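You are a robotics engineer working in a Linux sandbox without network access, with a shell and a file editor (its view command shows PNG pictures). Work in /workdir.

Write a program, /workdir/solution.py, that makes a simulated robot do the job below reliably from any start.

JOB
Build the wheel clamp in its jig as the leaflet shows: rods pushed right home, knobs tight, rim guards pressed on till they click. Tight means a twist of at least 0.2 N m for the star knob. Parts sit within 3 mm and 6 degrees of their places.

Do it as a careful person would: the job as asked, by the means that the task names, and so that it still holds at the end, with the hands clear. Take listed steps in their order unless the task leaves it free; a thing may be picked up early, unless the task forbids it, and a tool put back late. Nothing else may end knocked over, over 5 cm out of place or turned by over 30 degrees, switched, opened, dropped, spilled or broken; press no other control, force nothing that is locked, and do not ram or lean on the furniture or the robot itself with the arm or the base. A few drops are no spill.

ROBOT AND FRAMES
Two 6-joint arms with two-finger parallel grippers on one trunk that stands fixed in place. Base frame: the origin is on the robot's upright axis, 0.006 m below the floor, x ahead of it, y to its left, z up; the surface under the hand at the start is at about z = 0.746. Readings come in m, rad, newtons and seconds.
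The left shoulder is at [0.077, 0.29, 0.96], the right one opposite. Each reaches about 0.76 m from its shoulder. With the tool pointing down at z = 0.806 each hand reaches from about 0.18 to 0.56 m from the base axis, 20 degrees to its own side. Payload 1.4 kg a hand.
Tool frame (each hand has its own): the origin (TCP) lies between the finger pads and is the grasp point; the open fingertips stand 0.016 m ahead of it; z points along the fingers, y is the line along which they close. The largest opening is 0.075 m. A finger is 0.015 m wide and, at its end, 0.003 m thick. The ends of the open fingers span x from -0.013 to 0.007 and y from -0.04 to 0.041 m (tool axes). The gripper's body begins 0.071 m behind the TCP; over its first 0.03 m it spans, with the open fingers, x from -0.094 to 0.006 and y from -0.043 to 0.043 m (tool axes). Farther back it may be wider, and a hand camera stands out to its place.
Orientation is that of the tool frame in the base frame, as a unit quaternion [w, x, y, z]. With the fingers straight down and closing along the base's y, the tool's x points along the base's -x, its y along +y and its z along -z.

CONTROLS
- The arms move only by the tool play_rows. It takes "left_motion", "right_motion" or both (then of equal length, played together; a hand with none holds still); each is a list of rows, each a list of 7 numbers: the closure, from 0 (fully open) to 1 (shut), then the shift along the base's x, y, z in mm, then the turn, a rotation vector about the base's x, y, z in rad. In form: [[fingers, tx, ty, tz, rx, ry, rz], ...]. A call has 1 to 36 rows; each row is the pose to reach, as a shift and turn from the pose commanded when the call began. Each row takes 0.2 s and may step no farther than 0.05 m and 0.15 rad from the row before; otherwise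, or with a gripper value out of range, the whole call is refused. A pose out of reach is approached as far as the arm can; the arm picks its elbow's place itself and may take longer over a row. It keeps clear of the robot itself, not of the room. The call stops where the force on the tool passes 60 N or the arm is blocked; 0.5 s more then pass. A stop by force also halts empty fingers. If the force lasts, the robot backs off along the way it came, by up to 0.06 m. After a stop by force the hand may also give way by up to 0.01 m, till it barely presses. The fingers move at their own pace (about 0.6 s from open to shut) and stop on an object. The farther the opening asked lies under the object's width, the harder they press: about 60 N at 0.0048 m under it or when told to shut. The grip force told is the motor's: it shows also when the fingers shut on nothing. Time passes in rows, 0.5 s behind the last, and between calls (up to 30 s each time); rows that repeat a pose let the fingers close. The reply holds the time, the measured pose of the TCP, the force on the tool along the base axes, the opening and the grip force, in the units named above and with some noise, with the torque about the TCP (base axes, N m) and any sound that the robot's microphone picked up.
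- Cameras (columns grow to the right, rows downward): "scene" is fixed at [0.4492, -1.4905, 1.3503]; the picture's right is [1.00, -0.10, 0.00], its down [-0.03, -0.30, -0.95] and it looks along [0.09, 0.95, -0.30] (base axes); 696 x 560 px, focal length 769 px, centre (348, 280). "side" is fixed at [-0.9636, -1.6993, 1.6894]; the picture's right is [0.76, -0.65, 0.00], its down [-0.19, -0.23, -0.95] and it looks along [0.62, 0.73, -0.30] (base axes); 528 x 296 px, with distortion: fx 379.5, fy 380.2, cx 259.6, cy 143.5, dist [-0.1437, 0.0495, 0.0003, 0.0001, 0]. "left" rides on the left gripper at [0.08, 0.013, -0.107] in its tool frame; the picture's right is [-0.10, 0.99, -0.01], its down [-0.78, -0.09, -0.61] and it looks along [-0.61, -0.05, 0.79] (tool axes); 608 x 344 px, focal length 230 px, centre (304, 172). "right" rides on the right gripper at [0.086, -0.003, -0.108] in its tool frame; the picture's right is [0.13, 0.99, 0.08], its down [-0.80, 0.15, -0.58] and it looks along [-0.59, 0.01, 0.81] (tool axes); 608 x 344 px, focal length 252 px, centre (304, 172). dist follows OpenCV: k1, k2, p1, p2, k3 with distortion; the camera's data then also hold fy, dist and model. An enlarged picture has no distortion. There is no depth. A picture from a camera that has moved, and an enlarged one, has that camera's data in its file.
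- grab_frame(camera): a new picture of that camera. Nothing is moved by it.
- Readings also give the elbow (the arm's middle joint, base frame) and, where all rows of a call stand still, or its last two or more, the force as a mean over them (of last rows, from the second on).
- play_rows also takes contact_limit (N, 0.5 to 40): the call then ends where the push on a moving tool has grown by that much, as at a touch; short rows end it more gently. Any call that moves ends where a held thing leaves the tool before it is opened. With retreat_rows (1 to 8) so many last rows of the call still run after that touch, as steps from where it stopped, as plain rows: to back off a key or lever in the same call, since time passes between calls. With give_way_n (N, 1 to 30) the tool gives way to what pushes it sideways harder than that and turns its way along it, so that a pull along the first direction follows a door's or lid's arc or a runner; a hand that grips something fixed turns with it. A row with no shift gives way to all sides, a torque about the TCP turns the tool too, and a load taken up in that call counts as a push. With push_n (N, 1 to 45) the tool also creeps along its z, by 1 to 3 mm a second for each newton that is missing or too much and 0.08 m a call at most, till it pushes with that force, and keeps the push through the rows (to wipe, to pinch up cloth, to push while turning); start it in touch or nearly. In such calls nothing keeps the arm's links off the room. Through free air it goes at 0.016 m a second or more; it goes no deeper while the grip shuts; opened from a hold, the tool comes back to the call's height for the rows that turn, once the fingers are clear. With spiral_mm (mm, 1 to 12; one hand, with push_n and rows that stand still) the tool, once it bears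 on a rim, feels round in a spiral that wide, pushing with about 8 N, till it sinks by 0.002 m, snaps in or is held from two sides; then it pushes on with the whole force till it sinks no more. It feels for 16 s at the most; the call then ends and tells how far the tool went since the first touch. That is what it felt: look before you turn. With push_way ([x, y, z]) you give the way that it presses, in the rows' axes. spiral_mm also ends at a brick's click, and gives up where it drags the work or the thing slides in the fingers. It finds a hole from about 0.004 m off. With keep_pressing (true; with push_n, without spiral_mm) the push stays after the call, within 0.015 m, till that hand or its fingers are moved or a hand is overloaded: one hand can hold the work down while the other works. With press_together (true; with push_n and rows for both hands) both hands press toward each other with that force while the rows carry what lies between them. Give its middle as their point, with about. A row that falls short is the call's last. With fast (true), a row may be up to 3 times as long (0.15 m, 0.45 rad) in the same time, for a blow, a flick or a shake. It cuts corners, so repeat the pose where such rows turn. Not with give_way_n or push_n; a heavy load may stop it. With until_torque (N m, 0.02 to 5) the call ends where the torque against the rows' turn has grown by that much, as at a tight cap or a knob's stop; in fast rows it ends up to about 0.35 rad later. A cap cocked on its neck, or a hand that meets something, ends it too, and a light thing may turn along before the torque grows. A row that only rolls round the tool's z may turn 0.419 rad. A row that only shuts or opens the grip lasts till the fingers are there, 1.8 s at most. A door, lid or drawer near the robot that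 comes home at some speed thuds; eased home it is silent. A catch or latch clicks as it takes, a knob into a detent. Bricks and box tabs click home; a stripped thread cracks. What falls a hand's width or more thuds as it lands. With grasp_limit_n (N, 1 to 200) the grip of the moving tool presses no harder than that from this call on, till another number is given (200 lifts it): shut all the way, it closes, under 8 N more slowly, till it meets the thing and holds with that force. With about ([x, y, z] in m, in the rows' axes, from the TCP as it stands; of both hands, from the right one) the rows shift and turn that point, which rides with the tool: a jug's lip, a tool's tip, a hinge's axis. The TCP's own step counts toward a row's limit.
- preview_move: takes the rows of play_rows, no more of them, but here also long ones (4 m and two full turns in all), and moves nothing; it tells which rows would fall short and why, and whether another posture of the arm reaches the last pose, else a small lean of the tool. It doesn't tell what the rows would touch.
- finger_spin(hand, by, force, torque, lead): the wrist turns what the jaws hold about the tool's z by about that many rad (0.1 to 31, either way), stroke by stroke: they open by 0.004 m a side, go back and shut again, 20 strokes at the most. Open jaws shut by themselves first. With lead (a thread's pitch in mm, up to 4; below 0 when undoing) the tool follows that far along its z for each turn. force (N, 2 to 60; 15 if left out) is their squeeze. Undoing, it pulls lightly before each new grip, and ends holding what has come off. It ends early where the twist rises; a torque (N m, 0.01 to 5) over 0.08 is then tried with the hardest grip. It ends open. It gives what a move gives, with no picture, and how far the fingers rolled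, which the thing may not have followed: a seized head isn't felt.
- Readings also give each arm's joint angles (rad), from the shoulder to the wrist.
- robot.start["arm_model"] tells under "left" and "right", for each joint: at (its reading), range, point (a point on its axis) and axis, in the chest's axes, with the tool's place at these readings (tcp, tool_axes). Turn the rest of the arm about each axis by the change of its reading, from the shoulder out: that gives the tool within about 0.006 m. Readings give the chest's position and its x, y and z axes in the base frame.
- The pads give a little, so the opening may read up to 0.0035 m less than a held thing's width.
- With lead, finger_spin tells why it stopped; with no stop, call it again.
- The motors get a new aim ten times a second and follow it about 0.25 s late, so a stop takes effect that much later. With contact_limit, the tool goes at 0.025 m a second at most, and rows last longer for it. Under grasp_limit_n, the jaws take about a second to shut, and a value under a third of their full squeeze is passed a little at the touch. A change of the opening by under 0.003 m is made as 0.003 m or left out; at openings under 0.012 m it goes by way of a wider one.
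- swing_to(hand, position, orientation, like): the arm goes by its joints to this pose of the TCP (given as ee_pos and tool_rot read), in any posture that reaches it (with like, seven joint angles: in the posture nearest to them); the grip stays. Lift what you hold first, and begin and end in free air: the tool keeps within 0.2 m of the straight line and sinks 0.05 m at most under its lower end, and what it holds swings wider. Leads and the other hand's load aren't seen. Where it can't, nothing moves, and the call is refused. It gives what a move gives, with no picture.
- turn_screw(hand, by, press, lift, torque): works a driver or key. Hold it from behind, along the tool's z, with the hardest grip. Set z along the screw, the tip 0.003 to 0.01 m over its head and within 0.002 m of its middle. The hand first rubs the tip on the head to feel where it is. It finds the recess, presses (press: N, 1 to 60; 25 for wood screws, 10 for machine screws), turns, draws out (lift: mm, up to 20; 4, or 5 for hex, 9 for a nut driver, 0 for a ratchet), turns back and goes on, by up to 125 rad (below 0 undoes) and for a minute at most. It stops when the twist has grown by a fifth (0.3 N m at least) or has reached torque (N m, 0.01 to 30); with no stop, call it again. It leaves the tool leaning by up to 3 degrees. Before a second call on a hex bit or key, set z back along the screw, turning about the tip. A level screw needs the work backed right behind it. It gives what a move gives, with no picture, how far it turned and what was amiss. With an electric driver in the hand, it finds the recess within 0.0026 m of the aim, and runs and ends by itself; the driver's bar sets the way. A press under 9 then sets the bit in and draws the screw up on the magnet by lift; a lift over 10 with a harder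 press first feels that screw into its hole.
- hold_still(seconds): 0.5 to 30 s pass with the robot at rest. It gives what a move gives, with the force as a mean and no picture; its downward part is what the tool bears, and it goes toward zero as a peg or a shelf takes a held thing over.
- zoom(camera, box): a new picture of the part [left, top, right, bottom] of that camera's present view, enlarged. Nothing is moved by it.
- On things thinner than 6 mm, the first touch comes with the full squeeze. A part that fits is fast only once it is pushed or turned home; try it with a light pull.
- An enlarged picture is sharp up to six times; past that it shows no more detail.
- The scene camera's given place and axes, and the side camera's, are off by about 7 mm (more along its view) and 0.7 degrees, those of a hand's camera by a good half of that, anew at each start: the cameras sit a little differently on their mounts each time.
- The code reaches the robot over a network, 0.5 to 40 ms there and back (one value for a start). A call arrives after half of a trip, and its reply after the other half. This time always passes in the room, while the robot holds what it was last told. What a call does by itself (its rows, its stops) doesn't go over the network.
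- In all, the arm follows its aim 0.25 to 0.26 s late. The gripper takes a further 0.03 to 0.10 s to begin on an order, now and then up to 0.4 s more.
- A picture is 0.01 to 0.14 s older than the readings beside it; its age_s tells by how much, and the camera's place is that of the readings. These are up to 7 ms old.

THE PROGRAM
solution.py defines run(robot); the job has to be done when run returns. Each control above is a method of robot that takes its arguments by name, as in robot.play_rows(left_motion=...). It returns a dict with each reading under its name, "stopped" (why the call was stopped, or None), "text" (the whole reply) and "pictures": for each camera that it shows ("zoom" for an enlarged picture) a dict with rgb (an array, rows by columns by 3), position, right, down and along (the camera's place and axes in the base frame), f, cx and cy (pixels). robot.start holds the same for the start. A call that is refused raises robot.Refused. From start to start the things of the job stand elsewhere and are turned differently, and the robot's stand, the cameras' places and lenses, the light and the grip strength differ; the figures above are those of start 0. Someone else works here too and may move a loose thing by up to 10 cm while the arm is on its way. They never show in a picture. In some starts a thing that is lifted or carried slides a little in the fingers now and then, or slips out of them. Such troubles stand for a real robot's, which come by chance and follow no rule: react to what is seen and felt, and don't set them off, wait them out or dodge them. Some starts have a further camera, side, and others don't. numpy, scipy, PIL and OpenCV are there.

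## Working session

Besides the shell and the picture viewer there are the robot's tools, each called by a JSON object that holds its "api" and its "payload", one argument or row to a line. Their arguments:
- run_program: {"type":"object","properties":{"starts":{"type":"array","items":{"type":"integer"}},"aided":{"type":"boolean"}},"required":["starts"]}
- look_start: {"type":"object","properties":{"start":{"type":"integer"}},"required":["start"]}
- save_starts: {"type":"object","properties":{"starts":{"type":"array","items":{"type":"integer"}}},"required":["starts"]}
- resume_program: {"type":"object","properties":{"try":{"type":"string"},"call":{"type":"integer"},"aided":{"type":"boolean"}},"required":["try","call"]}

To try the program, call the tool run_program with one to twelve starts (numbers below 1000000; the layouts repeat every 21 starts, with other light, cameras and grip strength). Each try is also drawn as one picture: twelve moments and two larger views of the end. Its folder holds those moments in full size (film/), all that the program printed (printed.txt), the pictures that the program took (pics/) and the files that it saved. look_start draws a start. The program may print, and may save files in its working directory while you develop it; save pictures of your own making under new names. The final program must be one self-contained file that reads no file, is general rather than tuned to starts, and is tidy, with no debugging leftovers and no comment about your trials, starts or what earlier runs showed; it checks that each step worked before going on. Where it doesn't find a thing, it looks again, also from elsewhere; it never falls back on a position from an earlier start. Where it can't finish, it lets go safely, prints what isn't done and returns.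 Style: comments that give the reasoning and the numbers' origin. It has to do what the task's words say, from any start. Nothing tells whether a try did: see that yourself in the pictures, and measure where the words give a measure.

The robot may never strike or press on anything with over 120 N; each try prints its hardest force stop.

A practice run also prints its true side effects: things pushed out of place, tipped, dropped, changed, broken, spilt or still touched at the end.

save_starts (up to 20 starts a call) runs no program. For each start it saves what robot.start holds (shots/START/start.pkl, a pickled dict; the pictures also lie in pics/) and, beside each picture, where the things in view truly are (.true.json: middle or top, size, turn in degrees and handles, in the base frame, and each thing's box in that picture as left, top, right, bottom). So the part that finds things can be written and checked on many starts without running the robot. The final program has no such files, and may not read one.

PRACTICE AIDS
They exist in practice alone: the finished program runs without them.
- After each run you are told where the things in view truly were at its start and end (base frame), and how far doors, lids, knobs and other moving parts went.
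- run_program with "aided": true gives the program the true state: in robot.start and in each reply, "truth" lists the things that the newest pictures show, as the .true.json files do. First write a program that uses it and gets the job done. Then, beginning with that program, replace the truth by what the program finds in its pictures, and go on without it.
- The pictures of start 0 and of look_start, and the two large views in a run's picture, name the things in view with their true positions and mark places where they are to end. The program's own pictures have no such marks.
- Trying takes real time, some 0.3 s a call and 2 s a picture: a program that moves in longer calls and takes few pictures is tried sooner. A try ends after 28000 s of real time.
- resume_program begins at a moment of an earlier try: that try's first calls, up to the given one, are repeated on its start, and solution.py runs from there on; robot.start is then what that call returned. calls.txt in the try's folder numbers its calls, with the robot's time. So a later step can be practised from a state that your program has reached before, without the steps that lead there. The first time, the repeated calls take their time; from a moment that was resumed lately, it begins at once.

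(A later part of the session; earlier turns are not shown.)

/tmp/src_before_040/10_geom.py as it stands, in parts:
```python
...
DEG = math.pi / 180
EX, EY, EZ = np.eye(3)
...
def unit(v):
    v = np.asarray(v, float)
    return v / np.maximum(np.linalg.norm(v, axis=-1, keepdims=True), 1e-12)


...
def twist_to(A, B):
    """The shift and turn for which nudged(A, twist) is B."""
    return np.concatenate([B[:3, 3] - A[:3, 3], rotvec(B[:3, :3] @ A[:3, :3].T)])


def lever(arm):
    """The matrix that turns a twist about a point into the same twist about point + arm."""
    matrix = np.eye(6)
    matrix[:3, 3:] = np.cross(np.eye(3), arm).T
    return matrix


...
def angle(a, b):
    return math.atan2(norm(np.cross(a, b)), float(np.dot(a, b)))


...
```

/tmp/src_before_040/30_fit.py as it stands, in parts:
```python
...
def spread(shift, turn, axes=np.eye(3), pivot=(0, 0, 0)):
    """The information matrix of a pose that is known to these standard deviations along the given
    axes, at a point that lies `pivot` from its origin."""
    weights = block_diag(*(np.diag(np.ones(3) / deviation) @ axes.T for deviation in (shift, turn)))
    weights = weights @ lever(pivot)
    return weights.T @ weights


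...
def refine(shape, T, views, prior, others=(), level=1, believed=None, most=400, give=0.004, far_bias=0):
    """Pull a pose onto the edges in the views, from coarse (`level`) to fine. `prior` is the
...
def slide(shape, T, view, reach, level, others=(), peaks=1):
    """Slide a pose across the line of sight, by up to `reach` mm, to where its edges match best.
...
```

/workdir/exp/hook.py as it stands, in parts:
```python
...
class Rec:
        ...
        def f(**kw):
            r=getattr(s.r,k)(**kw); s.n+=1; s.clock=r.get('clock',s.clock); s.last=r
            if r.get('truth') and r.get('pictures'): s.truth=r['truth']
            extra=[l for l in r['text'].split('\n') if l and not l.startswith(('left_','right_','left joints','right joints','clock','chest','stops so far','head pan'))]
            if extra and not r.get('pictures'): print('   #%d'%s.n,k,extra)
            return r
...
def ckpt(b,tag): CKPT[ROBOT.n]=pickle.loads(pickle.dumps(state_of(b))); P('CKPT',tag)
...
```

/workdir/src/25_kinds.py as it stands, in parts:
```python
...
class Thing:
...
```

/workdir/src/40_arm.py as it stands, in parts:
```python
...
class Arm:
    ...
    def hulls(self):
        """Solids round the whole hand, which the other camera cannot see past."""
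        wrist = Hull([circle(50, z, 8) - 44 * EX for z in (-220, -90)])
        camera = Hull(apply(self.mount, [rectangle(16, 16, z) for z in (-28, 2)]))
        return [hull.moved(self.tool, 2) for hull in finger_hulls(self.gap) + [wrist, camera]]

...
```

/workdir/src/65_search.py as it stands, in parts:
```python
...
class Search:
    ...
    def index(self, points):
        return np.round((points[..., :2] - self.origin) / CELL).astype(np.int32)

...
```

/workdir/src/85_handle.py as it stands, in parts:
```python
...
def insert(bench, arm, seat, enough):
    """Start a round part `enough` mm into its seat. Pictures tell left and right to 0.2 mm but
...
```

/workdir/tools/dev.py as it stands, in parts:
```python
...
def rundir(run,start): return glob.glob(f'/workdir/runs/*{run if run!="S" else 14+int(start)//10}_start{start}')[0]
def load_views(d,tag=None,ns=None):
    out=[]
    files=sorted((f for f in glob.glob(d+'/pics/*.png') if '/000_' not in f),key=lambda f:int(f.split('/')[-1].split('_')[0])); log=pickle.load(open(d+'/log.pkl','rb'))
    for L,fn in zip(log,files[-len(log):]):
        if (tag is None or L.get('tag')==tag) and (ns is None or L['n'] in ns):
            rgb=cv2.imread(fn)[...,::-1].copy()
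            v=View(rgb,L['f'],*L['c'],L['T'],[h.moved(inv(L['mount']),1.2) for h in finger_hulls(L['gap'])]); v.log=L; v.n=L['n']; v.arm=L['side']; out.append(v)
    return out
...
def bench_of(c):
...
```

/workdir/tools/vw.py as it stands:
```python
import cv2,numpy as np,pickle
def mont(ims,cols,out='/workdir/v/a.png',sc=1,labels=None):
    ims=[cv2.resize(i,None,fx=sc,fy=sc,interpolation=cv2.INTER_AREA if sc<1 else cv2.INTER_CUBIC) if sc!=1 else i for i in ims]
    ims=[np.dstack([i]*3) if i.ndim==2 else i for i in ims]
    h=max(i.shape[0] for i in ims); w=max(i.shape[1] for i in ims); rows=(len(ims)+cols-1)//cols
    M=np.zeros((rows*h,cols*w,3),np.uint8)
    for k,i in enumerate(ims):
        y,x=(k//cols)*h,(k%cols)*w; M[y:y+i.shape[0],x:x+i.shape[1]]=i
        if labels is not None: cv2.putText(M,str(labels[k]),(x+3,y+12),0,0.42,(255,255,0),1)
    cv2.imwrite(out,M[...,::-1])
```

```bash
cd /workdir && cat src/25_kinds.py; cat tools/ed.py; cat exp/hook.py exp/full.py exp/res.py
```

```text
PAD = np.array([1.0, 0, 10])  # where the fingers hold a part, in the tool frame


def facing(towards, tilt):
    """Tool poses whose fingers close level and lean by `tilt` from straight down to a heading."""
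    return spin(2, towards) @ spin(1, math.pi - np.asarray(tilt))


def grips(frame, reach, tilts):
    """Tool poses that take a part from above at the origin of `frame`, closing along its y, with
    the lowest corner of the fingers `reach` mm below that point."""
    corners = np.array([[7, 0, 16], [-3.5, 0, 16]])
    poses = []
    for G in facing(0, np.array(tilts) * DEG):
        down = -G[2, :3]
        pad = PAD + down * (((corners - PAD) @ down).max() - reach)
        poses.append(frame @ G @ at(*-pad))
    return poses


class Grips:
    """Ways to hold a thing, from groups of (cost, width between the fingers, tool poses in its frame)."""

    def __init__(self, groups, scale=1.0):
        self.poses = np.array([G for _, _, poses in groups for G in poses]).reshape(-1, 4, 4)
        self.poses[:, :3, 3] *= scale
        self.costs = np.array([cost for cost, _, poses in groups for _ in poses])
        self.widths = np.array([width * scale for _, width, poses in groups for _ in poses])


class Kind:
    """What all things of one name share.
    twins: the turns that leave such a thing looking the same.
    rests: the poses in which it can lie on the plane z = 0, first the one in which it is built in.
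    grips: ways to hold it squarely. rough: makeshift ones, to fetch it from a far or tight spot.
    drags: holds that only serve to slide it along the table."""

    def __init__(self, name, shape, scale, twins=np.eye(4)[None], rests=(np.eye(4),), grips=(), rough=(), drags=()):
        self.name, self.shape, self.twins = name, shape.finish(scale), twins
        self.round = len(twins) >= 36
        self.middle = self.shape.bounds.mean(0)
        self.rests = np.array(rests)
        self.part = bool(grips)
        self.grips, self.rough, self.drags = (Grips(groups, scale) for groups in (grips, rough, drags))
        if self.part:
            self.rests[:, 2, 3] = -(self.rests[:, 2, :3] @ self.shape.corners.T).min(1)

    def balls(self, T=np.eye(4)):
        """Points all through the box round the thing, as balls without a radius."""
        grid = itertools.product(*(np.linspace(a, b, 2 + int((b - a) / 14)) for a, b in self.shape.bounds.T))
        return np.pad(apply(T, list(grid)), ((0, 0), (0, 1)))

    def period(self, rest):
        """Just short of the turn about the upright after which it looks the same, lying so."""
        return next(turn - 1e-6 for turn in np.array([10, 60, 180, 360]) * DEG
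                    if np.abs(self.twins - inv(rest) @ spin(2, turn) @ rest).max((1, 2)).min() < 1e-6)


def turns(count):
    return spin(2, np.arange(count) * 2 * math.pi / count)


def round_grips(rest, z, reach, tilts, headings=(0, 180), back=0):
    """Grips on a round part that lies as `rest`, at z along its axis or `back` mm short of it."""
    return [G for turn in headings
            for G in grips(at(z=z) @ inv(rest) @ spin(2, turn * DEG) @ at(-back), reach, tilts)]


TILTS = range(-30, 56, 5)  # past -30 degrees the gripper's body would meet the table, past 55 the camera
UPRIGHT, LYING, UPSIDE_DOWN = spin(1, np.array([0, -90, 180]) * DEG)


def bracket_kind(name, scale):
    width, ways = 2 * HALF_WIDTH[name], turns(2 if name == 'end bracket' else 1)
    square = [(0, width, grips(way @ at(z=21), 11, TILTS[2:])) for way in ways]
    square += [(1, width, grips(way @ at(-20, 0, 23), 9, TILTS[-4:])) for way in ways]
    # Fingers that shut askew turn the bracket till it lies square between them.
    rough = [(abs(skew) / 4 + abs(x) / 8, width + abs(skew) / 4,
              grips(way @ at(x, 0, 22) @ spin(2, skew * DEG), 10, (20, 40, 48, 55)))
             for way in ways for x in (20, 0, -20, -34) for skew in range(-30, 31, 10)]
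    by_stud = [] if name == 'end bracket' else [(0, 6.2, round_grips(UPRIGHT, 38, 6, (40, 50, 58), range(0, 360, 20)))]
    return Kind(name, bracket_shape(name), scale, turns(3 - len(ways)), [UPRIGHT], square, rough, by_stud)


def rod_kind(scale):
    width, twins = 2 * ROD_RADIUS, np.vstack([turns(36), spin(0, math.pi) @ turns(36)])
    square = [(0, width, round_grips(LYING, 25, 4.6, TILTS[4:15:2]))]
    rough = [(z / 15 + 4.6 - reach, width, round_grips(LYING, z, reach, TILTS[2::2])) for z in (0, 25, 50) for reach in (4.6, 2.5)]
    # Beside a plate, only the rod's upper third stands free.
    drags = [(z / 100 + 5 - reach, width, round_grips(LYING, z, reach, TILTS[2::2]))
             for z in range(0, 151, 15) for reach in (4.6, 1, -2)]
    return Kind('guide rod', rod_shape(), scale, twins, [LYING], square, rough, drags)


def knob_kind(scale):
    # Fallen over, it lies on two lobes and its hub, on two lobes alone, or on its head.
    fallen = spin(1, -np.array([63, 90, 180]) * DEG) @ spin(2, 30 * DEG)
    headings = (0, -15, 15, 30)
    square = [(abs(turn) / 60, 37, round_grips(UPRIGHT, 21, 7, TILTS[::2], [turn])
               + round_grips(UPRIGHT, 22, 5, (50, 53, 56), [turn], 4)) for turn in headings]
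    square += [(4, 37, round_grips(rest, 20.5, 7, TILTS[1::2])) for rest in fallen[1:]]
    # With the hand on its side the camera is off the table, so it can lean and reach 50 mm farther,
    # and take the nearest lobe from above and below.
    drags = [(abs(turn) / 30 + (66 - tilt) / 2, 19, [spin(2, turn * DEG) @ at(-14, 0, 20.5) @ facing(0, tilt * DEG)
                                                    @ spin(2, roll * DEG) @ at(-1, 0, -8) for roll in (-90, 90)])
             for turn in headings for tilt in (58, 60, 62, 64)]
    return Kind('star knob', knob_shape(), scale, turns(6), [UPRIGHT, *fallen], square, drags=drags)


def claw_kind(scale):
    fallen = spin(1, -94.5 * DEG)  # on its collar and its shoulder
    square = [(0, 15.6, round_grips(UPRIGHT, 36, 10, TILTS, [0]) + round_grips(UPRIGHT, 45, 7, (55, 58, 61, 64), [0])),
              (4, 15.6, round_grips(fallen, 36, 6.5, TILTS[1::2]))]
    rough = [(abs(skew) / 8, 15.6 + abs(skew) / 4, round_grips(fallen, 36, 5, TILTS[2::4], (skew, skew + 180)))
             for skew in range(-30, 31, 15)]
    return Kind('clamp claw', claw_shape(), scale, turns(36), [UPRIGHT, fallen], square, rough)


def guard_kind(scale):
    width, middle = 2 * GUARD_RADIUS, GUARD_LENGTH / 2
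    square = [(0, width, round_grips(UPRIGHT, 9, 7, TILTS, [0])), (0, width, round_grips(LYING, 8, 6, TILTS)),
              (1, width, round_grips(UPSIDE_DOWN, 7, 7, TILTS, [0])),
              (1, GUARD_LENGTH, round_grips(LYING, middle, 6.5, TILTS, (-90, 90)))]
    # Beside the holder's rib, which is as tall as a guard, only its top or its near side is free.
    rough = [(back + cost, width, round_grips(rest, z, 4, TILTS[::2], [0], back)) for back in (0, 3)
             for rest, z, cost in ((UPRIGHT, 16, 0), (UPRIGHT, 20, 6), (UPSIDE_DOWN, 4, 0), (UPSIDE_DOWN, 1, 4))]
    rough += [(back + 2, width * abs(math.cos(skew * DEG)) + 18 * abs(math.sin(skew * DEG)),
               round_grips(LYING, middle, 4 - back // 3, TILTS[::2], (skew, skew + 180), back))
              for skew in range(0, 180, 15) for back in (0, 3, 6)]
    return Kind('rim guard', guard_shape(), scale, turns(36), [UPRIGHT, LYING, UPSIDE_DOWN], square, rough)


STAND_Z, STAND_HALF = 830, np.array([160, 430, 20])  # the slab that the arms stand on: its middle and half size


def make_kinds(scale):
    stand = Shape()
    stand.block(*STAND_HALF[:2], STAND_Z - STAND_HALF[2], STAND_Z + STAND_HALF[2])
    kinds = [Kind('jig', jig_shape(), scale), Kind('holder', holder_shape(), scale),
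             Kind('rack', rack_shape(), scale, turns(2)), Kind('stand', stand, 1.0),
             Kind('leaflet', leaflet_shape(), 1.0, rests=[spin(1, 29 * DEG)]),
             *(bracket_kind(name, scale) for name in POCKET_Y),
             rod_kind(scale), knob_kind(scale), claw_kind(scale), guard_kind(scale)]
    return {kind.name: kind for kind in kinds}


class Thing:
    def __init__(self, kind, T, seat=None):
        self.kind, self.T = kind, T
        self.name, self.shape = kind.name, kind.shape
        self.seat = seat  # where it belongs, once it has been built in
        self.origin = None  # where it was last taken from
        self.lost = False
        self.waiting = False  # for another part to be laid aside

    @property
    def loose(self):
        return self.kind.part and self.seat is None

    @property
    def movable(self):
        return self.loose and not self.waiting

    @property
    def middle(self):
        return apply(self.T, self.kind.middle)

    @property
    def corners(self):
        return apply(self.T, self.shape.corners)

    @property
    def box(self):
        half = np.abs(self.T[:3, :3]) @ np.ptp(self.shape.bounds, axis=0) / 2
        return self.middle - half, self.middle + half

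    @property
    def marks(self):
        """A few points spread over the thing."""
        return self.corners[np.linspace(0, len(self.shape.corners) - 1, 12).astype(int)]

    def distance(self, points, far):
        """How far points are from the thing, exact up to `far` mm."""
        def outside(p, boxes):
            low, high = boxes.transpose(1, 2, 0)[..., None]
            beyond = np.maximum(low - p[:, None], p[:, None] - high)
            return (np.sqrt((np.maximum(beyond, 0) ** 2).sum(0)) + np.minimum(beyond.max(0), 0)).min(0)

        local = self.T[:3, :3].T @ (points - self.T[:3, 3]).T
        out = outside(local, self.shape.bounds[None])
        near = np.flatnonzero(out < far)
        out[near] = outside(local[:, near].copy(), self.shape.boxes)
        return out
def sub(p,a,b,n=1):
    import glob
    p=glob.glob('/workdir/src/%s*'%p)[0] if '/' not in p else p
    s=open(p).read(); assert a in s,(p,a); open(p,'w').write(s.replace(a,b) if n==0 else s.replace(a,b,n))
def func(p,name,new):
    """replace top-level def/class or method `name`"""
    import glob,re
    p=glob.glob('/workdir/src/%s*'%p)[0] if '/' not in p else p
    L=open(p).read().split('\n'); i=[k for k,l in enumerate(L) if re.match(r'\s*(def|class) %s\b'%name,l)]; assert len(i)==1,(p,name,i); i=i[0]
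    ind=len(L[i])-len(L[i].lstrip()); j=i+1
    while j<len(L) and (not L[j].strip() or len(L[j])-len(L[j].lstrip())>ind): j+=1
    if new:
        while not L[j-1].strip(): j-=1
    open(p,'w').write('\n'.join(L[:i]+(new.strip('\n').split('\n') if new else [])+L[j:]))
# ---- dev hooks ----
import pickle, time, traceback, base64, zlib
np.set_printoptions(suppress=True,precision=2,linewidth=200)
LOG=[]; PLAY=[]; CKPT={}
class Rec:
    def __init__(s,robot): s.r=robot; s.start=robot.start; s.Refused=robot.Refused; s.n=0; s.clock=0; s.last=robot.start; s.truth=robot.start.get('truth')
    def __getattr__(s,k):
        def f(**kw):
            r=getattr(s.r,k)(**kw); s.n+=1; s.clock=r.get('clock',s.clock); s.last=r
            if r.get('truth') and r.get('pictures'): s.truth=r['truth']
            extra=[l for l in r['text'].split('\n') if l and not l.startswith(('left_','right_','left joints','right joints','clock','chest','stops so far','head pan'))]
            if extra and not r.get('pictures'): print('   #%d'%s.n,k,extra)
            return r
        return f
def P(*a): print('[%d %.0fs]'%(ROBOT.n,ROBOT.clock),*a)
def tw(t): return np.r_[t[:3],t[3:]/DEG]
_look=Arm.look
def look(self,*a,**k):
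    v=_look(self,*a,**k); v.n=ROBOT.n
    LOG.append(dict(n=v.n,side=self.side,f=v.f,c=v.centre+.5,T=v.T,reading=v.reading,gap=self.gap,mount=self.mount,truth=ROBOT.last.get('truth'),fits=[])); v.log=LOG[-1]
    return v
Arm.look=look
def dev_run(body):
    def run(robot):
        global ROBOT
        ROBOT=Rec(robot); t=time.process_time()
        try: body(ROBOT)
        except Exception: print(traceback.format_exc())
        P('end; cpu %.0f'%(time.process_time()-t))
        pickle.dump(LOG,open('log.pkl','wb')); pickle.dump(PLAY,open('play.pkl','wb')); pickle.dump(CKPT,open('ckpt.pkl','wb')); print('\n'*3000)
    return run
_play=Arm.play
def play(self,aims,**k):
    try: _play(self,aims,**k)
    finally: PLAY.append(dict(n=ROBOT.n,side=self.side,aim=self.aim,reading=self.reading,force=self.force,torque=self.torque,gap=self.gap))
Arm.play=play
def state_of(b):
    return dict(firm=[s.firm for s in b.seats],lost=[t.lost for t in b.things],done=[k for k,s in enumerate(b.seats) if s.done],table=b.table,scale=b.scale,border=b.border,unseen=b.unseen,things=[(t.name,t.T,t.seat and b.seats.index(t.seat)) for t in b.things],
        arms=[dict(errors=a.errors,told_mount=a.told_mount,palette=a.palette,aim=a.aim,opening=a.opening,hold=a.hold,load=a.load and b.things.index(a.load)) for a in b.arms],
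        wide=[dict(f=a.wide['f'],cx=a.wide['cx'],cy=a.wide['cy'],shape=np.shape(a.wide['rgb'])) for a in b.arms])
def ckpt(b,tag): CKPT[ROBOT.n]=pickle.loads(pickle.dumps(state_of(b))); P('CKPT',tag)
def restore(robot):
    states=pickle.loads(zlib.decompress(base64.b64decode(BLOB)))
    c=min(states,key=lambda c:norm(np.subtract(c.get('key',0),robot.start['left_ee_pos']+robot.start['right_ee_pos'])))
    if 'key' not in c: robot.start['pictures']={s:dict(w,rgb=np.zeros(w['shape'],np.uint8),right=EX,down=EY,along=EZ,position=EX) for s,w in zip(('right','left'),c['wide'])}
    b=Bench(robot); b.table,b.scale,b.border,b.unseen=c['table'],c['scale'],c['border'],c['unseen']; b.kinds=make_kinds(b.scale)
    b.things=[Thing(b.kinds[n],T) for n,T,_ in c['things']]; b.jig=b.things[0]; b.seats=make_seats(b)
    for t,(_,_,k) in zip(b.things,c['things']):
        if k is not None: t.seat=b.seats[k]; t.seat.thing=t; t.seat.done=k in c.get('done',[k])
    for s,f in zip(b.seats,c.get('firm',[])): s.firm=f
    for t,f in zip(b.things,c.get('lost',[])): t.lost=f
    for a,d in zip(b.arms,c['arms']):
        a.__dict__.update(d)
        if a.load is not None: a.load=b.things[a.load]
    return b
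def true_of(th,truth=None):
    c=[t for t in truth or ROBOT.truth or [] if t['name']==th.name]
    return min(c,key=lambda t:norm(th.middle-1000*np.array(t['centre']))) if c else None
def terr(th):
    t=true_of(th); return (th.middle-1000*np.array(t['centre'])).round(1) if t else None
run=dev_run(run)
@dev_run
def run(robot):
    b=restore(robot); b.unseen=0
    try: free_hands(b)
    except Trouble as e: P('TROUBLE',e)
    for seat in [s for s in b.seats if not s.done][:COUNT]: persist(3,build_in,b,seat)
COUNT=1
```

```bash
cd /workdir && cat tools/dev.py; cat tools/lg tools/show; tools/lg 040 1 0 99999 'host 0.00|MISSED|TROUBLE|CKPT' | tail -60
```

```text
import sys,glob,pickle,time; sys.path.insert(0,'/workdir/tools')
for _f in sorted(glob.glob('/workdir/src/*.py')): exec(compile(open(_f).read(),_f,'exec'))
from vw import mont
np.set_printoptions(suppress=True,precision=2,linewidth=170)
def overlay(view,items,others=(),k=1,im=None):
    im=cv2.resize(view.rgb,None,fx=k,fy=k,interpolation=cv2.INTER_CUBIC) if im is None else im
    for j,(sh,T) in enumerate(items):
        _,px,_,_=edge_samples(sh,T,view,others,most=900,spacing=4/k)
        for x,y in np.round((px+.5)*k-.5).astype(int): im[y,x]=[(255,0,255),(255,255,0),(0,255,255)][j%3]
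    return im
def rundir(run,start): return glob.glob(f'/workdir/runs/*{run if run!="S" else 14+int(start)//10}_start{start}')[0]
def load_views(d,tag=None,ns=None):
    out=[]
    files=sorted((f for f in glob.glob(d+'/pics/*.png') if '/000_' not in f),key=lambda f:int(f.split('/')[-1].split('_')[0])); log=pickle.load(open(d+'/log.pkl','rb'))
    for L,fn in zip(log,files[-len(log):]):
        if (tag is None or L.get('tag')==tag) and (ns is None or L['n'] in ns):
            rgb=cv2.imread(fn)[...,::-1].copy()
            v=View(rgb,L['f'],*L['c'],L['T'],[h.moved(inv(L['mount']),1.2) for h in finger_hulls(L['gap'])]); v.log=L; v.n=L['n']; v.arm=L['side']; out.append(v)
    return out
class ROB: start=pickle.load(open('/workdir/shots/0/start.pkl','rb'))
def load_bench(d):
    c=pickle.load(open(d+'/cal.pkl','rb')); b=Bench(ROB)
    for a,e,t in zip(b.arms,c['errors'],c['told']): a.errors=e; a.told_mount=t
    j=c['jig']; b.table,b.scale=j[2],j[4]; b.kinds=make_kinds(b.scale); b.jig=Thing(b.kinds['jig'],at(*j[:3])@spin(2,j[3]))
    b.things=[b.jig,Thing(b.kinds['leaflet'],b.jig.T@at(x=170)),Thing(b.kinds['stand'],np.eye(4))]; b.cal=c
    return b
def tw(t): return np.r_[t[:3],t[3:]/DEG]
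def log_truth(d):
    T={}
    for L in pickle.load(open(d+'/log.pkl','rb')):
        for t in L.get('truth') or []: T[(t['name'],round(t['centre'][0]*100),round(t['centre'][1]*100))]=t
    return list(T.values())
def bench_of(c):
    b=Bench(ROB); b.table,b.scale,b.border,b.unseen=c['table'],c['scale'],c['border'],c['unseen']; b.kinds=make_kinds(b.scale)
    b.things=[Thing(b.kinds[n],T) for n,T,_ in c['things']]; b.jig=b.things[0]; b.seats=make_seats(b)
    for t,(_,_,k) in zip(b.things,c['things']):
        if k is not None: t.seat=b.seats[k]; t.seat.thing=t; t.seat.done=k in c.get('done',[k])
    for a,d in zip(b.arms,c['arms']):
        a.__dict__.update(d); a.reading=a.aim
        if a.load is not None: a.load=b.things[a.load]
    return b
def state(s): return bench_of(pickle.load(open(f'/workdir/exp/state/{s}.pkl','rb')))
def P(*a): print(*a)
def ck(run,start,n=None):
    C=pickle.load(open(rundir(run,start)+'/ckpt.pkl','rb')); return bench_of(C[n or max(C)])
def show(run,start,ns,cols=2,sc=1):
    d=rundir(run,start); C=pickle.load(open(d+'/ckpt.pkl','rb')); kinds=make_kinds(C[max(C)]['scale']) if C else state(int(start)%21).kinds
    V=load_views(d,ns=ns); import os
    if os.path.exists('/workdir/v/a.png'): os.remove('/workdir/v/a.png')
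    mont([overlay(v,[(kinds[n].shape,T) for n,T in v.log['fits']]) for v in V],cols,labels=[v.n for v in V],sc=sc)
#!/bin/bash
# lg RUN START a b [grep] [width]
awk -v a=$3 -v b=$4 'match($0,/^\[[0-9]+/){n=substr($0,2,RLENGTH-1)+0} n>=a&&n<=b&&length($0)' /workdir/runs/$1_start$2/printed.txt | grep -v "^Trying\|CKPT trouble" | grep -E "${5:-.}" | sed -E 's/ [0-9]+s\]/]/; s/  +/ /g; s/\[ /[/g' | cut -c1-${6:-130}
#!/usr/bin/env python3
# show RUN START n1,n2,.. [cols] [scale]
import sys; sys.path.insert(0,'/workdir/tools')
from dev import *
a=sys.argv; ns=[k for p in a[3].split(',') for k in (range(int(p.split('-')[0]),int(p.split('-')[-1])+1))]
show(a[1],a[2],ns,int(a[4]) if len(a)>4 else 2,float(a[5]) if len(a)>5 else 1)
[859] CKPT star knob of the sliding bracket
[890] CKPT far claw of the end bracket
[917] CKPT far claw of the sliding bracket
[947] CKPT near claw of the end bracket
[982] CKPT near claw of the sliding bracket
[999] host 0.00 0 [0. 0. 0. 0. 0. 0.]
[1001] host 0.00 0 [0. 0. 0. 0. 0. 0.]
[1003] host 0.00 0 [0. 0. 0. 0. 0. 0.]
[1005] host 0.00 0 [0. 0. 0. 0. 0. 0.]
[1007] host 0.00 0 [0. 0. 0. 0. 0. 0.]
[1017] CKPT rim guard on the far claw of the end bracket
[1032] host 0.00 0 [0. 0. 0. 0. 0. 0.]
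[1034] host 0.00 0 [0. 0. 0. 0. 0. 0.]
[1036] host 0.00 0 [0. 0. 0. 0. 0. 0.]
[1038] host 0.00 0 [0. 0. 0. 0. 0. 0.]
[1040] host 0.00 0 [0. 0. 0. 0. 0. 0.]
[1042] host 0.00 0 [0. 0. 0. 0. 0. 0.]
[1046] MISSED
[1048] host 0.00 0 [0. 0. 0. 0. 0. 0.]
[1050] host 0.00 0 [0. 0. 0. 0. 0. 0.]
[1052] host 0.00 0 [0. 0. 0. 0. 0. 0.]
[1054] host 0.00 0 [0. 0. 0. 0. 0. 0.]
[1056] host 0.00 0 [0. 0. 0. 0. 0. 0.]
[1058] host 0.00 0 [0. 0. 0. 0. 0. 0.]
[1060] host 0.00 0 [0. 0. 0. 0. 0. 0.]
[1063] MISSED
[1065] host 0.00 0 [0. 0. 0. 0. 0. 0.]
[1067] host 0.00 0 [0. 0. 0. 0. 0. 0.]
[1069] host 0.00 0 [0. 0. 0. 0. 0. 0.]
[1071] host 0.00 0 [0. 0. 0. 0. 0. 0.]
[1075] MISSED
[1077] host 0.00 0 [0. 0. 0. 0. 0. 0.]
[1079] host 0.00 0 [0. 0. 0. 0. 0. 0.]
[1081] host 0.00 0 [0. 0. 0. 0. 0. 0.]
[1083] host 0.00 0 [0. 0. 0. 0. 0. 0.]
[1086] MISSED
[1088] host 0.00 0 [0. 0. 0. 0. 0. 0.]
[1090] host 0.00 0 [0. 0. 0. 0. 0. 0.]
[1092] host 0.00 0 [0. 0. 0. 0. 0. 0.]
[1094] host 0.00 0 [0. 0. 0. 0. 0. 0.]
[1096] host 0.00 0 [0. 0. 0. 0. 0. 0.]
[1098] MISSED
[1100] host 0.00 0 [0. 0. 0. 0. 0. 0.]
[1102] host 0.00 0 [0. 0. 0. 0. 0. 0.]
[1104] host 0.00 0 [0. 0. 0. 0. 0. 0.]
[1106] host 0.00 0 [0. 0. 0. 0. 0. 0.]
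[1108] host 0.00 0 [0. 0. 0. 0. 0. 0.]
[1112] MISSED
[1114] host 0.00 0 [0. 0. 0. 0. 0. 0.]
[1116] host 0.00 0 [0. 0. 0. 0. 0. 0.]
[1118] host 0.00 0 [0. 0. 0. 0. 0. 0.]
[1121] MISSED
[1122] TROUBLE the rim guard on the far claw of the sliding bracket does not go on
[1151] host 0.00 0 [0. 0. 0. 0. 0. 0.]
[1153] host 0.00 0 [0. 0. 0. 0. 0. 0.]
[1155] host 0.00 0 [0. 0. 0. 0. 0. 0.]
[1165] CKPT rim guard on the far claw of the sliding bracket
[1219] MISSED
[1242] CKPT rim guard on the near claw of the end bracket
[1282] CKPT rim guard on the near claw of the sliding bracket
```

```bash
cd /workdir && tools/show 040 1 999,1007,1036,1042,1071,1155 2; for s in 0 1 2 4 5 6 15 16 17 19; do echo -n "$s: "; grep -E "host 0\.([0-2]|3[0-2])" runs/040_start$s/printed.txt | wc -l; done; cat src/20_shapes.py | sed -n '/def claw_shape/,/^def guard/p'; grep -n "^CLAW\|^GUARD\|^BRACKET\|^EAR" src/20_shapes.py
```

```text
0: 0
1: 42
2: 8
4: 0
5: 3
6: 9
15: 0
16: 7
17: 5
19: 0
def claw_shape():
    shape = Shape()
    shape.lathe([(3.8, 0), (4.55, 1), (4.55, CLAW_PIN), (9.95, CLAW_PIN), (9.95, 22.1),
                 (9.55, 22.5), (7.81, 22.5), (7.81, 49.4), (7.4, CLAW_SHOULDER),
                 (4.69, CLAW_SHOULDER), (4.69, 59.4), (3.85, CLAW_LENGTH)])
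    return shape


def guard_shape():
13:BRACKET_TOP, BORE_X, BORE_Z, EAR_HOLE_X, STUD_TOP = 29.0, 37.3, 15.2, 73.1, 42.5
16:CLAW_PIN, CLAW_SHOULDER, CLAW_LENGTH = 17.8, 49.8, 61.0
17:GUARD_RADIUS, GUARD_LENGTH = 8.83, 21.37
```

View /workdir/v/a.png

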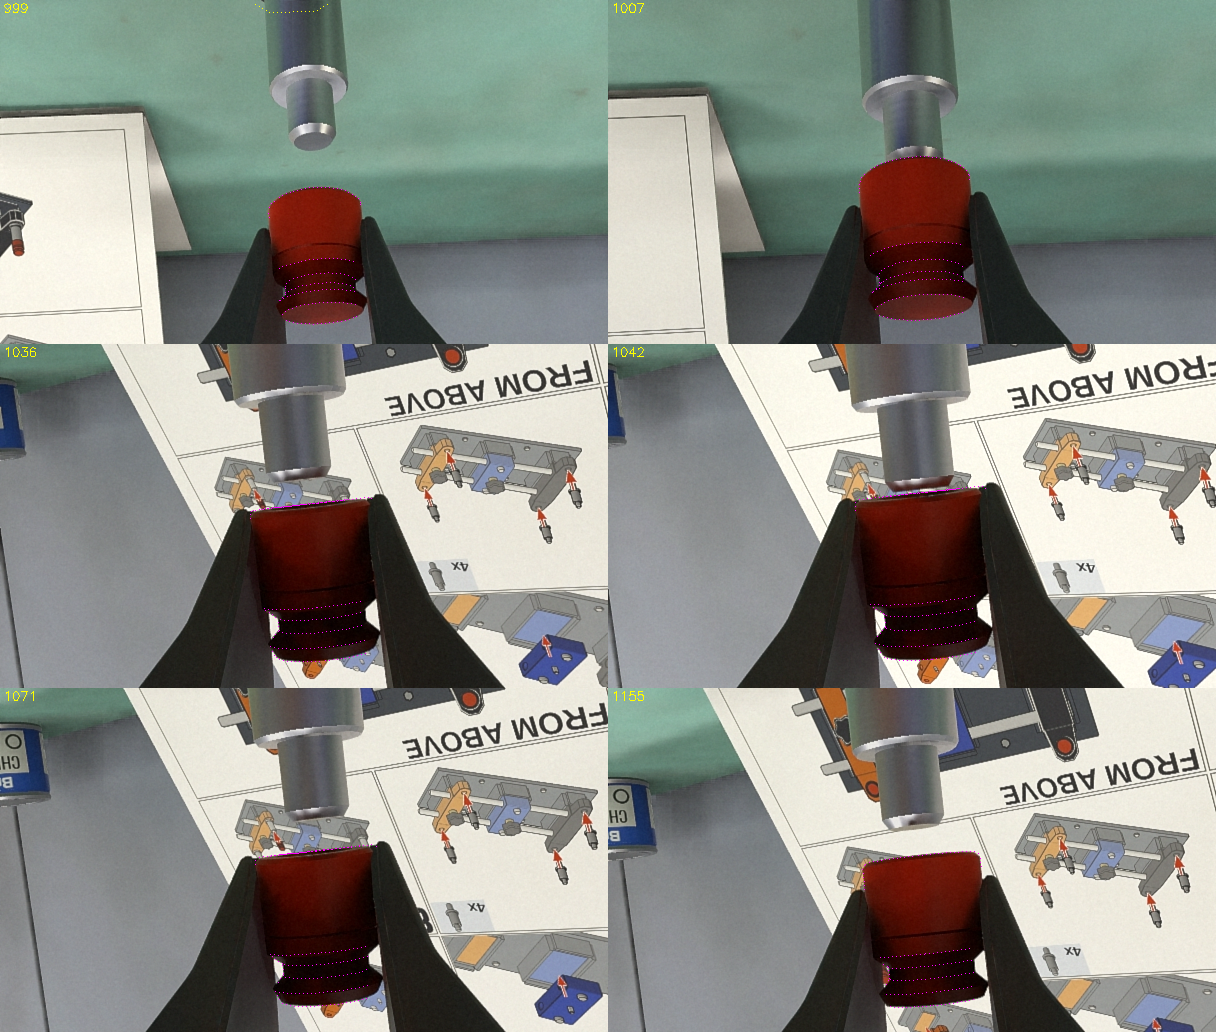

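```bash
cd /workdir && cat > /tmp/t1.py <<'E'
import sys; sys.path.insert(0,'/workdir/tools')
from dev import *
for s in sys.argv[1:]:
    d=rundir('040',s); C=pickle.load(open(d+'/ckpt.pkl','rb')); log=pickle.load(open(d+'/log.pkl','rb'))
    ns=[L['n'] for L in log if len(L['fits'])==2 and L['fits'][0][0]=='rim guard' and 'bracket' in L['fits'][1][0]]
    last=None;cnt=0
    for v in load_views(d,ns=ns):
        k=max(n for n in C if n<v.n)
        cnt=cnt+1 if k==last else 0; last=k
        if cnt>3: continue
        b=bench_of(C[k]); seat=[x for x in b.seats if not x.done][0]
        b.things=[t for t in b.things if not (t.name=='rim guard' and t.loose)]+[Thing(b.kinds['rim guard'],v.log['fits'][0][1])]
        claw=b.seats[b.seats.index(seat)-4].thing; spot=seat.T[:3,3]; out=[]
        back=unit((v.eye-spot)*[1,1,0])
        for host in (seat.host.thing,claw):
            others=b.hulls(host,host.middle); prior=spread(1.5,0.3*DEG,pivot=spot-host.T[:3,3])
            starts=[host.T]+[T for _,T in slide(host.shape,host.T,v,6,1,others,2)]
            fit=max((refine(host.shape,T,[v],prior,others,believed=host.T) for T in starts),key=lambda f:f.score)
            t=(lever(spot-host.T[:3,3])@twist_to(host.T,fit.T))[:3]
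            out.append('%.2f %3d  %5.2f %5.2f %5.2f'%(fit.score,fit.count,np.cross(t,back)[2],t@back,t[2]))
        print(s,v.n,'slope %2.0f'%(angle(v.eye-spot,EZ)/DEG),' | '.join(out))
E
export OMP_NUM_THREADS=1; python3 /tmp/t1.py 0 1 2 5 6 16 17
```

```text
0 994 slope  7 0.66 146  -0.61 -0.24 -1.95 | 0.52  53  -0.56 -0.43 -0.09
0 996 slope  8 0.70 122  -0.85 -0.14 -0.65 | 0.85  10  -1.30 -3.12  0.59
0 998 slope  7 0.71 125  -1.05  0.02  2.65 | 0.55  55  -0.66 -0.51 -1.78
0 1027 slope 15 0.74 119   2.68 -0.85  2.84 | 0.50  91   2.54 -1.53  1.04
0 1029 slope 16 0.86  71   1.38 -1.92  3.01 | 0.48  91   2.37 -1.85  2.34
0 1031 slope 15 0.86  72   1.84 -2.10  2.31 | 0.52 136   2.74 -1.96  2.18
0 1033 slope 16 0.79  79   2.28 -1.74  2.62 | 0.52 124   2.73 -1.98  1.78
0 1087 slope 27 0.45 180  -1.74  1.57  1.73 | 0.50 275  -1.91  1.87  2.41
0 1089 slope 28 0.45 178  -1.20  0.06  0.19 | 0.50 246  -2.15  2.13  2.78
0 1091 slope 29 0.47 173  -0.69 -0.88 -0.60 | 0.51 207  -1.67  1.70  3.02
0 1093 slope 29 0.47 217   0.56 -1.23  1.20 | 0.52 185  -0.47  1.15  3.59
0 1146 slope  7 0.68 145  -0.27 -2.24  3.45 | 0.51 100  -0.49 -2.79  0.30
0 1148 slope  7 0.68 146   0.10 -1.62  2.84 | 0.48 123  -0.26 -2.21  0.91
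0 1150 slope  8 0.62 172   0.22 -0.19  2.80 | 0.52 119  -0.16 -0.82  1.68
0 1152 slope  9 0.64 159   0.53  1.10  2.63 | 0.48  29   0.31 -5.34 -1.14
1 999 slope 57 0.00   0   0.00  0.00  0.00 | 0.59 307   1.07  1.25  0.27
1 1001 slope 60 0.00   0   0.00  0.00  0.00 | 0.56 326   0.63  1.40  1.08
1 1003 slope 60 0.00   0   0.00  0.00  0.00 | 0.55 330   1.11  1.71  0.37
1 1005 slope 61 0.00   0   0.00  0.00  0.00 | 0.51 290   1.36  1.83  0.70
1 1032 slope 79 0.00   0   0.00  0.00  0.00 | 0.49 266  -1.03  2.45  0.08
1 1034 slope 82 0.00   0   0.00  0.00  0.00 | 0.49 290  -1.60  2.02  0.05
1 1036 slope 84 0.00   0   0.00  0.00  0.00 | 0.44 314  -1.95  2.75 -0.50
1 1038 slope 85 0.00   0   0.00  0.00  0.00 | 0.49 326  -0.09  3.37 -0.10
1 1151 slope 76 0.00   0   0.00  0.00  0.00 | 0.55 274  -0.46  2.04 -0.16
1 1153 slope 79 0.00   0   0.00  0.00  0.00 | 0.48 300  -1.02  1.87 -0.13
1 1155 slope 80 0.00   0   0.00  0.00  0.00 | 0.49 310  -0.64  1.62 -0.07
1 1203 slope 29 0.65 203  -1.87  3.90  3.79 | 0.50 276  -1.11  2.78  1.94
1 1205 slope 31 0.64 193  -1.76  3.95  3.75 | 0.48 252  -0.95  3.01  2.20
1 1207 slope 31 0.65 194  -1.78  4.09  3.65 | 0.50 217  -1.00  3.13  2.12
1 1221 slope 30 0.65 197  -1.51  3.77  3.72 | 0.50 233  -0.85  2.81  2.12
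1 1260 slope  9 0.65 141   0.93 -0.90  3.43 | 0.58  17  -0.99 -6.26  0.88
1 1262 slope  8 0.63 151   1.23 -0.72  3.62 | 0.52  84   0.93 -1.11  1.17
1 1264 slope  8 0.61 148   0.93 -0.01  3.24 | 0.67  16  -0.89 -6.38  0.68
1 1266 slope  9 0.53 168   2.25 -0.25  4.92 | 0.76  10   0.08 -6.21  1.22
2 1130 slope 50 0.86  32  -0.59  1.44  0.24 | 0.60 290  -0.37  1.41  0.58
2 1132 slope 53 0.86  34  -1.03  0.89  1.45 | 0.58 248  -0.84  1.14  1.98
2 1134 slope 53 0.83  31  -1.42  1.02  1.51 | 0.59 251  -1.20  1.20  2.03
2 1167 slope 58 0.00   0   0.00  0.00  0.00 | 0.61 286   2.26  1.68  0.67
2 1169 slope 63 0.00   0   0.00  0.00  0.00 | 0.57 316   1.86  1.90  1.45
2 1171 slope 64 0.00   0   0.00  0.00  0.00 | 0.58 279   1.69  1.57  1.41
2 1173 slope 63 0.00   0   0.00  0.00  0.00 | 0.59 330   2.17  1.81  0.73
2 1211 slope 11 0.77  81  -3.69  0.44 -1.17 | 0.56  63   0.70 -0.90  0.74
2 1213 slope 12 0.63  98  -2.43 -0.71 -0.42 | 0.53 101  -0.29 -1.09  1.08
2 1215 slope 12 0.72  87  -3.83  0.01 -0.93 | 0.55 106   0.24 -0.98  1.77
2 1217 slope 13 0.70  91  -2.78  0.56 -1.00 | 0.51 115   0.07 -0.30  1.23
2 1304 slope 26 0.67 184   0.21  2.90  2.01 | 0.47 270  -0.23  2.74  1.80
2 1306 slope 28 0.69 201  -0.81  3.05  2.26 | 0.49 217  -0.67  3.35  3.21
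2 1308 slope 28 0.69 191  -0.45  2.66  1.61 | 0.51 213  -0.41  3.20  2.92
2 1310 slope 29 0.70 199  -0.53  2.62  1.63 | 0.49 205  -0.45  3.10  2.77
5 1094 slope  7 0.66 167  -0.71 -1.12  0.43 | 0.54  30  -0.38 -1.71 -0.84
5 1096 slope  9 0.66 138  -0.58 -0.50  3.26 | 0.56  43   0.06 -1.19 -0.14
5 1098 slope  9 0.66 144  -0.62 -0.42  2.88 | 0.56  39   0.18 -1.56 -0.47
5 1100 slope  9 0.65 148  -0.28  0.49  2.99 | 0.55  36   0.28 -0.56 -0.66
5 1150 slope 59 0.00   0   0.00  0.00  0.00 | 0.54 281   1.82  1.16  0.65
5 1152 slope 64 0.00   0   0.00  0.00  0.00 | 0.49 310   1.52  1.35  2.09
5 1154 slope 65 0.00   0   0.00  0.00  0.00 | 0.48 327   0.19  2.20 -0.19
5 1185 slope 11 0.58  90  -4.40 -0.81 -0.63 | 0.45  72  -0.31 -2.17 -0.54
5 1187 slope 11 0.70 104  -0.89 -1.55 -1.92 | 0.45 103  -0.61 -1.41  0.66
5 1189 slope 12 0.66 109   1.91 -1.37 -1.19 | 0.49 100   1.27 -1.09  0.90
5 1191 slope 13 0.71  93   2.97 -0.47 -1.77 | 0.47 104   1.79 -0.51  0.36
5 1251 slope 30 0.56 199  -0.23  2.51  2.29 | 0.49 282  -0.08  2.28  1.81
5 1253 slope 32 0.58 207  -0.54  2.66  2.45 | 0.50 262  -0.38  2.74  2.27
5 1255 slope 33 0.56 220  -0.68  2.62  2.69 | 0.51 218  -0.37  2.96  2.68
5 1257 slope 33 0.57 212  -0.45  2.34  2.76 | 0.52 215  -0.32  2.66  2.63
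6 1220 slope 63 0.00   0   0.00  0.00  0.00 | 0.51 292  -0.31  1.35  0.13
6 1222 slope 66 0.00   0   0.00  0.00  0.00 | 0.53 290  -2.08  1.17  1.97
6 1224 slope 65 0.00   0   0.00  0.00  0.00 | 0.54 319  -0.84  1.09  0.53
6 1226 slope 66 0.00   0   0.00  0.00  0.00 | 0.53 331  -1.43  0.85  0.20
6 1275 slope 74 0.00   0   0.00  0.00  0.00 | 0.57 263  -1.30  1.57 -0.56
6 1277 slope 77 0.00   0   0.00  0.00  0.00 | 0.54 295  -1.56  1.47 -0.45
6 1279 slope 78 0.00   0   0.00  0.00  0.00 | 0.51 319   0.30  1.37 -0.36
6 1281 slope 78 0.00   0   0.00  0.00  0.00 | 0.53 324   0.93  1.45 -0.52
6 1329 slope 16 0.66  72   0.90 -3.56  0.14 | 0.49 137   0.72 -1.62  1.49
6 1331 slope 15 0.66  74  -2.40 -0.87 -1.57 | 0.45 144   1.21 -1.24  1.00
6 1333 slope 16 0.63  96   0.93 -0.70 -0.47 | 0.44 130   1.59 -0.29  0.77
6 1335 slope 16 0.70  72  -1.92  0.97 -1.59 | 0.46 139   1.88  0.60  1.18
6 1393 slope 12 0.79  79   1.58 -2.21  2.03 | 0.47  72   1.15 -2.66  0.20
6 1395 slope 11 0.78  74   1.39 -2.44  1.88 | 0.47  93   1.06 -2.90  0.54
6 1397 slope 11 0.77  73   1.40 -2.55  2.03 | 0.47  72   0.83 -3.54  0.32
6 1399 slope 11 0.76  76   1.53 -2.40  2.11 | 0.51  85   1.79 -2.92  1.08
16 1056 slope 54 0.69  29   2.34  0.55  1.61 | 0.53 295   2.50  0.52  2.05
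16 1058 slope 55 0.71  29   1.92  0.68  1.82 | 0.52 293   2.06  0.76  2.31
16 1060 slope 56 0.72  27   1.52  0.16  1.43 | 0.53 268   1.71  0.94  2.45
16 1114 slope 48 0.82  39   0.82  1.91  0.23 | 0.55 285   0.69  2.32  0.69
16 1116 slope 52 0.75  35   1.71  2.38  1.33 | 0.53 246   1.46  2.56  1.59
16 1118 slope 51 0.72  32   1.93  2.10  0.70 | 0.54 264   1.70  2.55  1.21
16 1120 slope 51 0.66  26   1.50  2.38 -0.50 | 0.55 272   1.39  2.92  0.06
16 1174 slope 28 0.47 226   0.71  2.03  0.91 | 0.50 268   0.60  2.03  1.40
16 1176 slope 30 0.48 236   0.83  2.34  1.03 | 0.51 232   0.61  2.67  2.06
16 1178 slope 30 0.47 239   0.76  2.20  1.21 | 0.52 215   0.54  2.54  2.19
16 1192 slope 30 0.45 255   1.34  0.52  1.90 | 0.51 218   1.64  1.12  3.19
16 1227 slope 94 0.00   0   0.00  0.00  0.00 | 0.47 204   1.57  1.67  0.18
16 1229 slope 97 0.00   0   0.00  0.00  0.00 | 0.49 226   0.82  0.39  0.34
16 1231 slope 99 0.00   0   0.00  0.00  0.00 | 0.49 252   1.22  0.67  0.24
16 1237 slope 97 0.00   0   0.00  0.00  0.00 | 0.47 224   1.85  1.64  0.85
17 919 slope 73 0.00   0   0.00  0.00  0.00 | 0.53 269  -1.39  1.78  0.36
17 921 slope 75 0.00   0   0.00  0.00  0.00 | 0.51 298  -1.01  1.90  0.17
17 923 slope 77 0.00   0   0.00  0.00  0.00 | 0.45 323  -0.84  2.05  0.24
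17 925 slope 74 0.00   0   0.00  0.00  0.00 | 0.47 322  -0.91  1.90 -0.02
17 957 slope 16 0.76 102   2.85 -2.39  2.88 | 0.49 129   2.68 -2.36  2.13
17 959 slope 16 0.68 122   2.94 -2.64  2.87 | 0.52 123   2.60 -2.67  1.73
17 961 slope 16 0.70 115   2.85 -2.80  2.74 | 0.50 136   2.67 -2.65  2.12
17 1017 slope 43 0.52 272   0.03 -2.81 -1.41 | 0.57 281   0.55  0.35  1.47
17 1019 slope 44 0.53 274  -0.52 -3.51 -1.48 | 0.51 273   0.02 -0.06  1.69
17 1021 slope 46 0.54 278  -0.48 -3.42 -1.39 | 0.47 246  -0.07  0.31  1.95
17 1023 slope 46 0.54 275   0.13 -2.70 -1.66 | 0.48 244   0.57  1.17  1.62
17 1056 slope 12 0.60 152   0.84  1.08  3.10 | 0.50  29   0.76 -5.64  0.88
17 1058 slope 13 0.56 129   0.72  1.02  3.29 | 0.51 106   0.31  0.81  0.89
17 1060 slope 13 0.56 134   0.38  0.30  2.94 | 0.50 118   0.09  0.19  1.31
17 1062 slope 13 0.54 133   0.73  0.89  3.16 | 0.45 107   0.33  0.63  0.79
```

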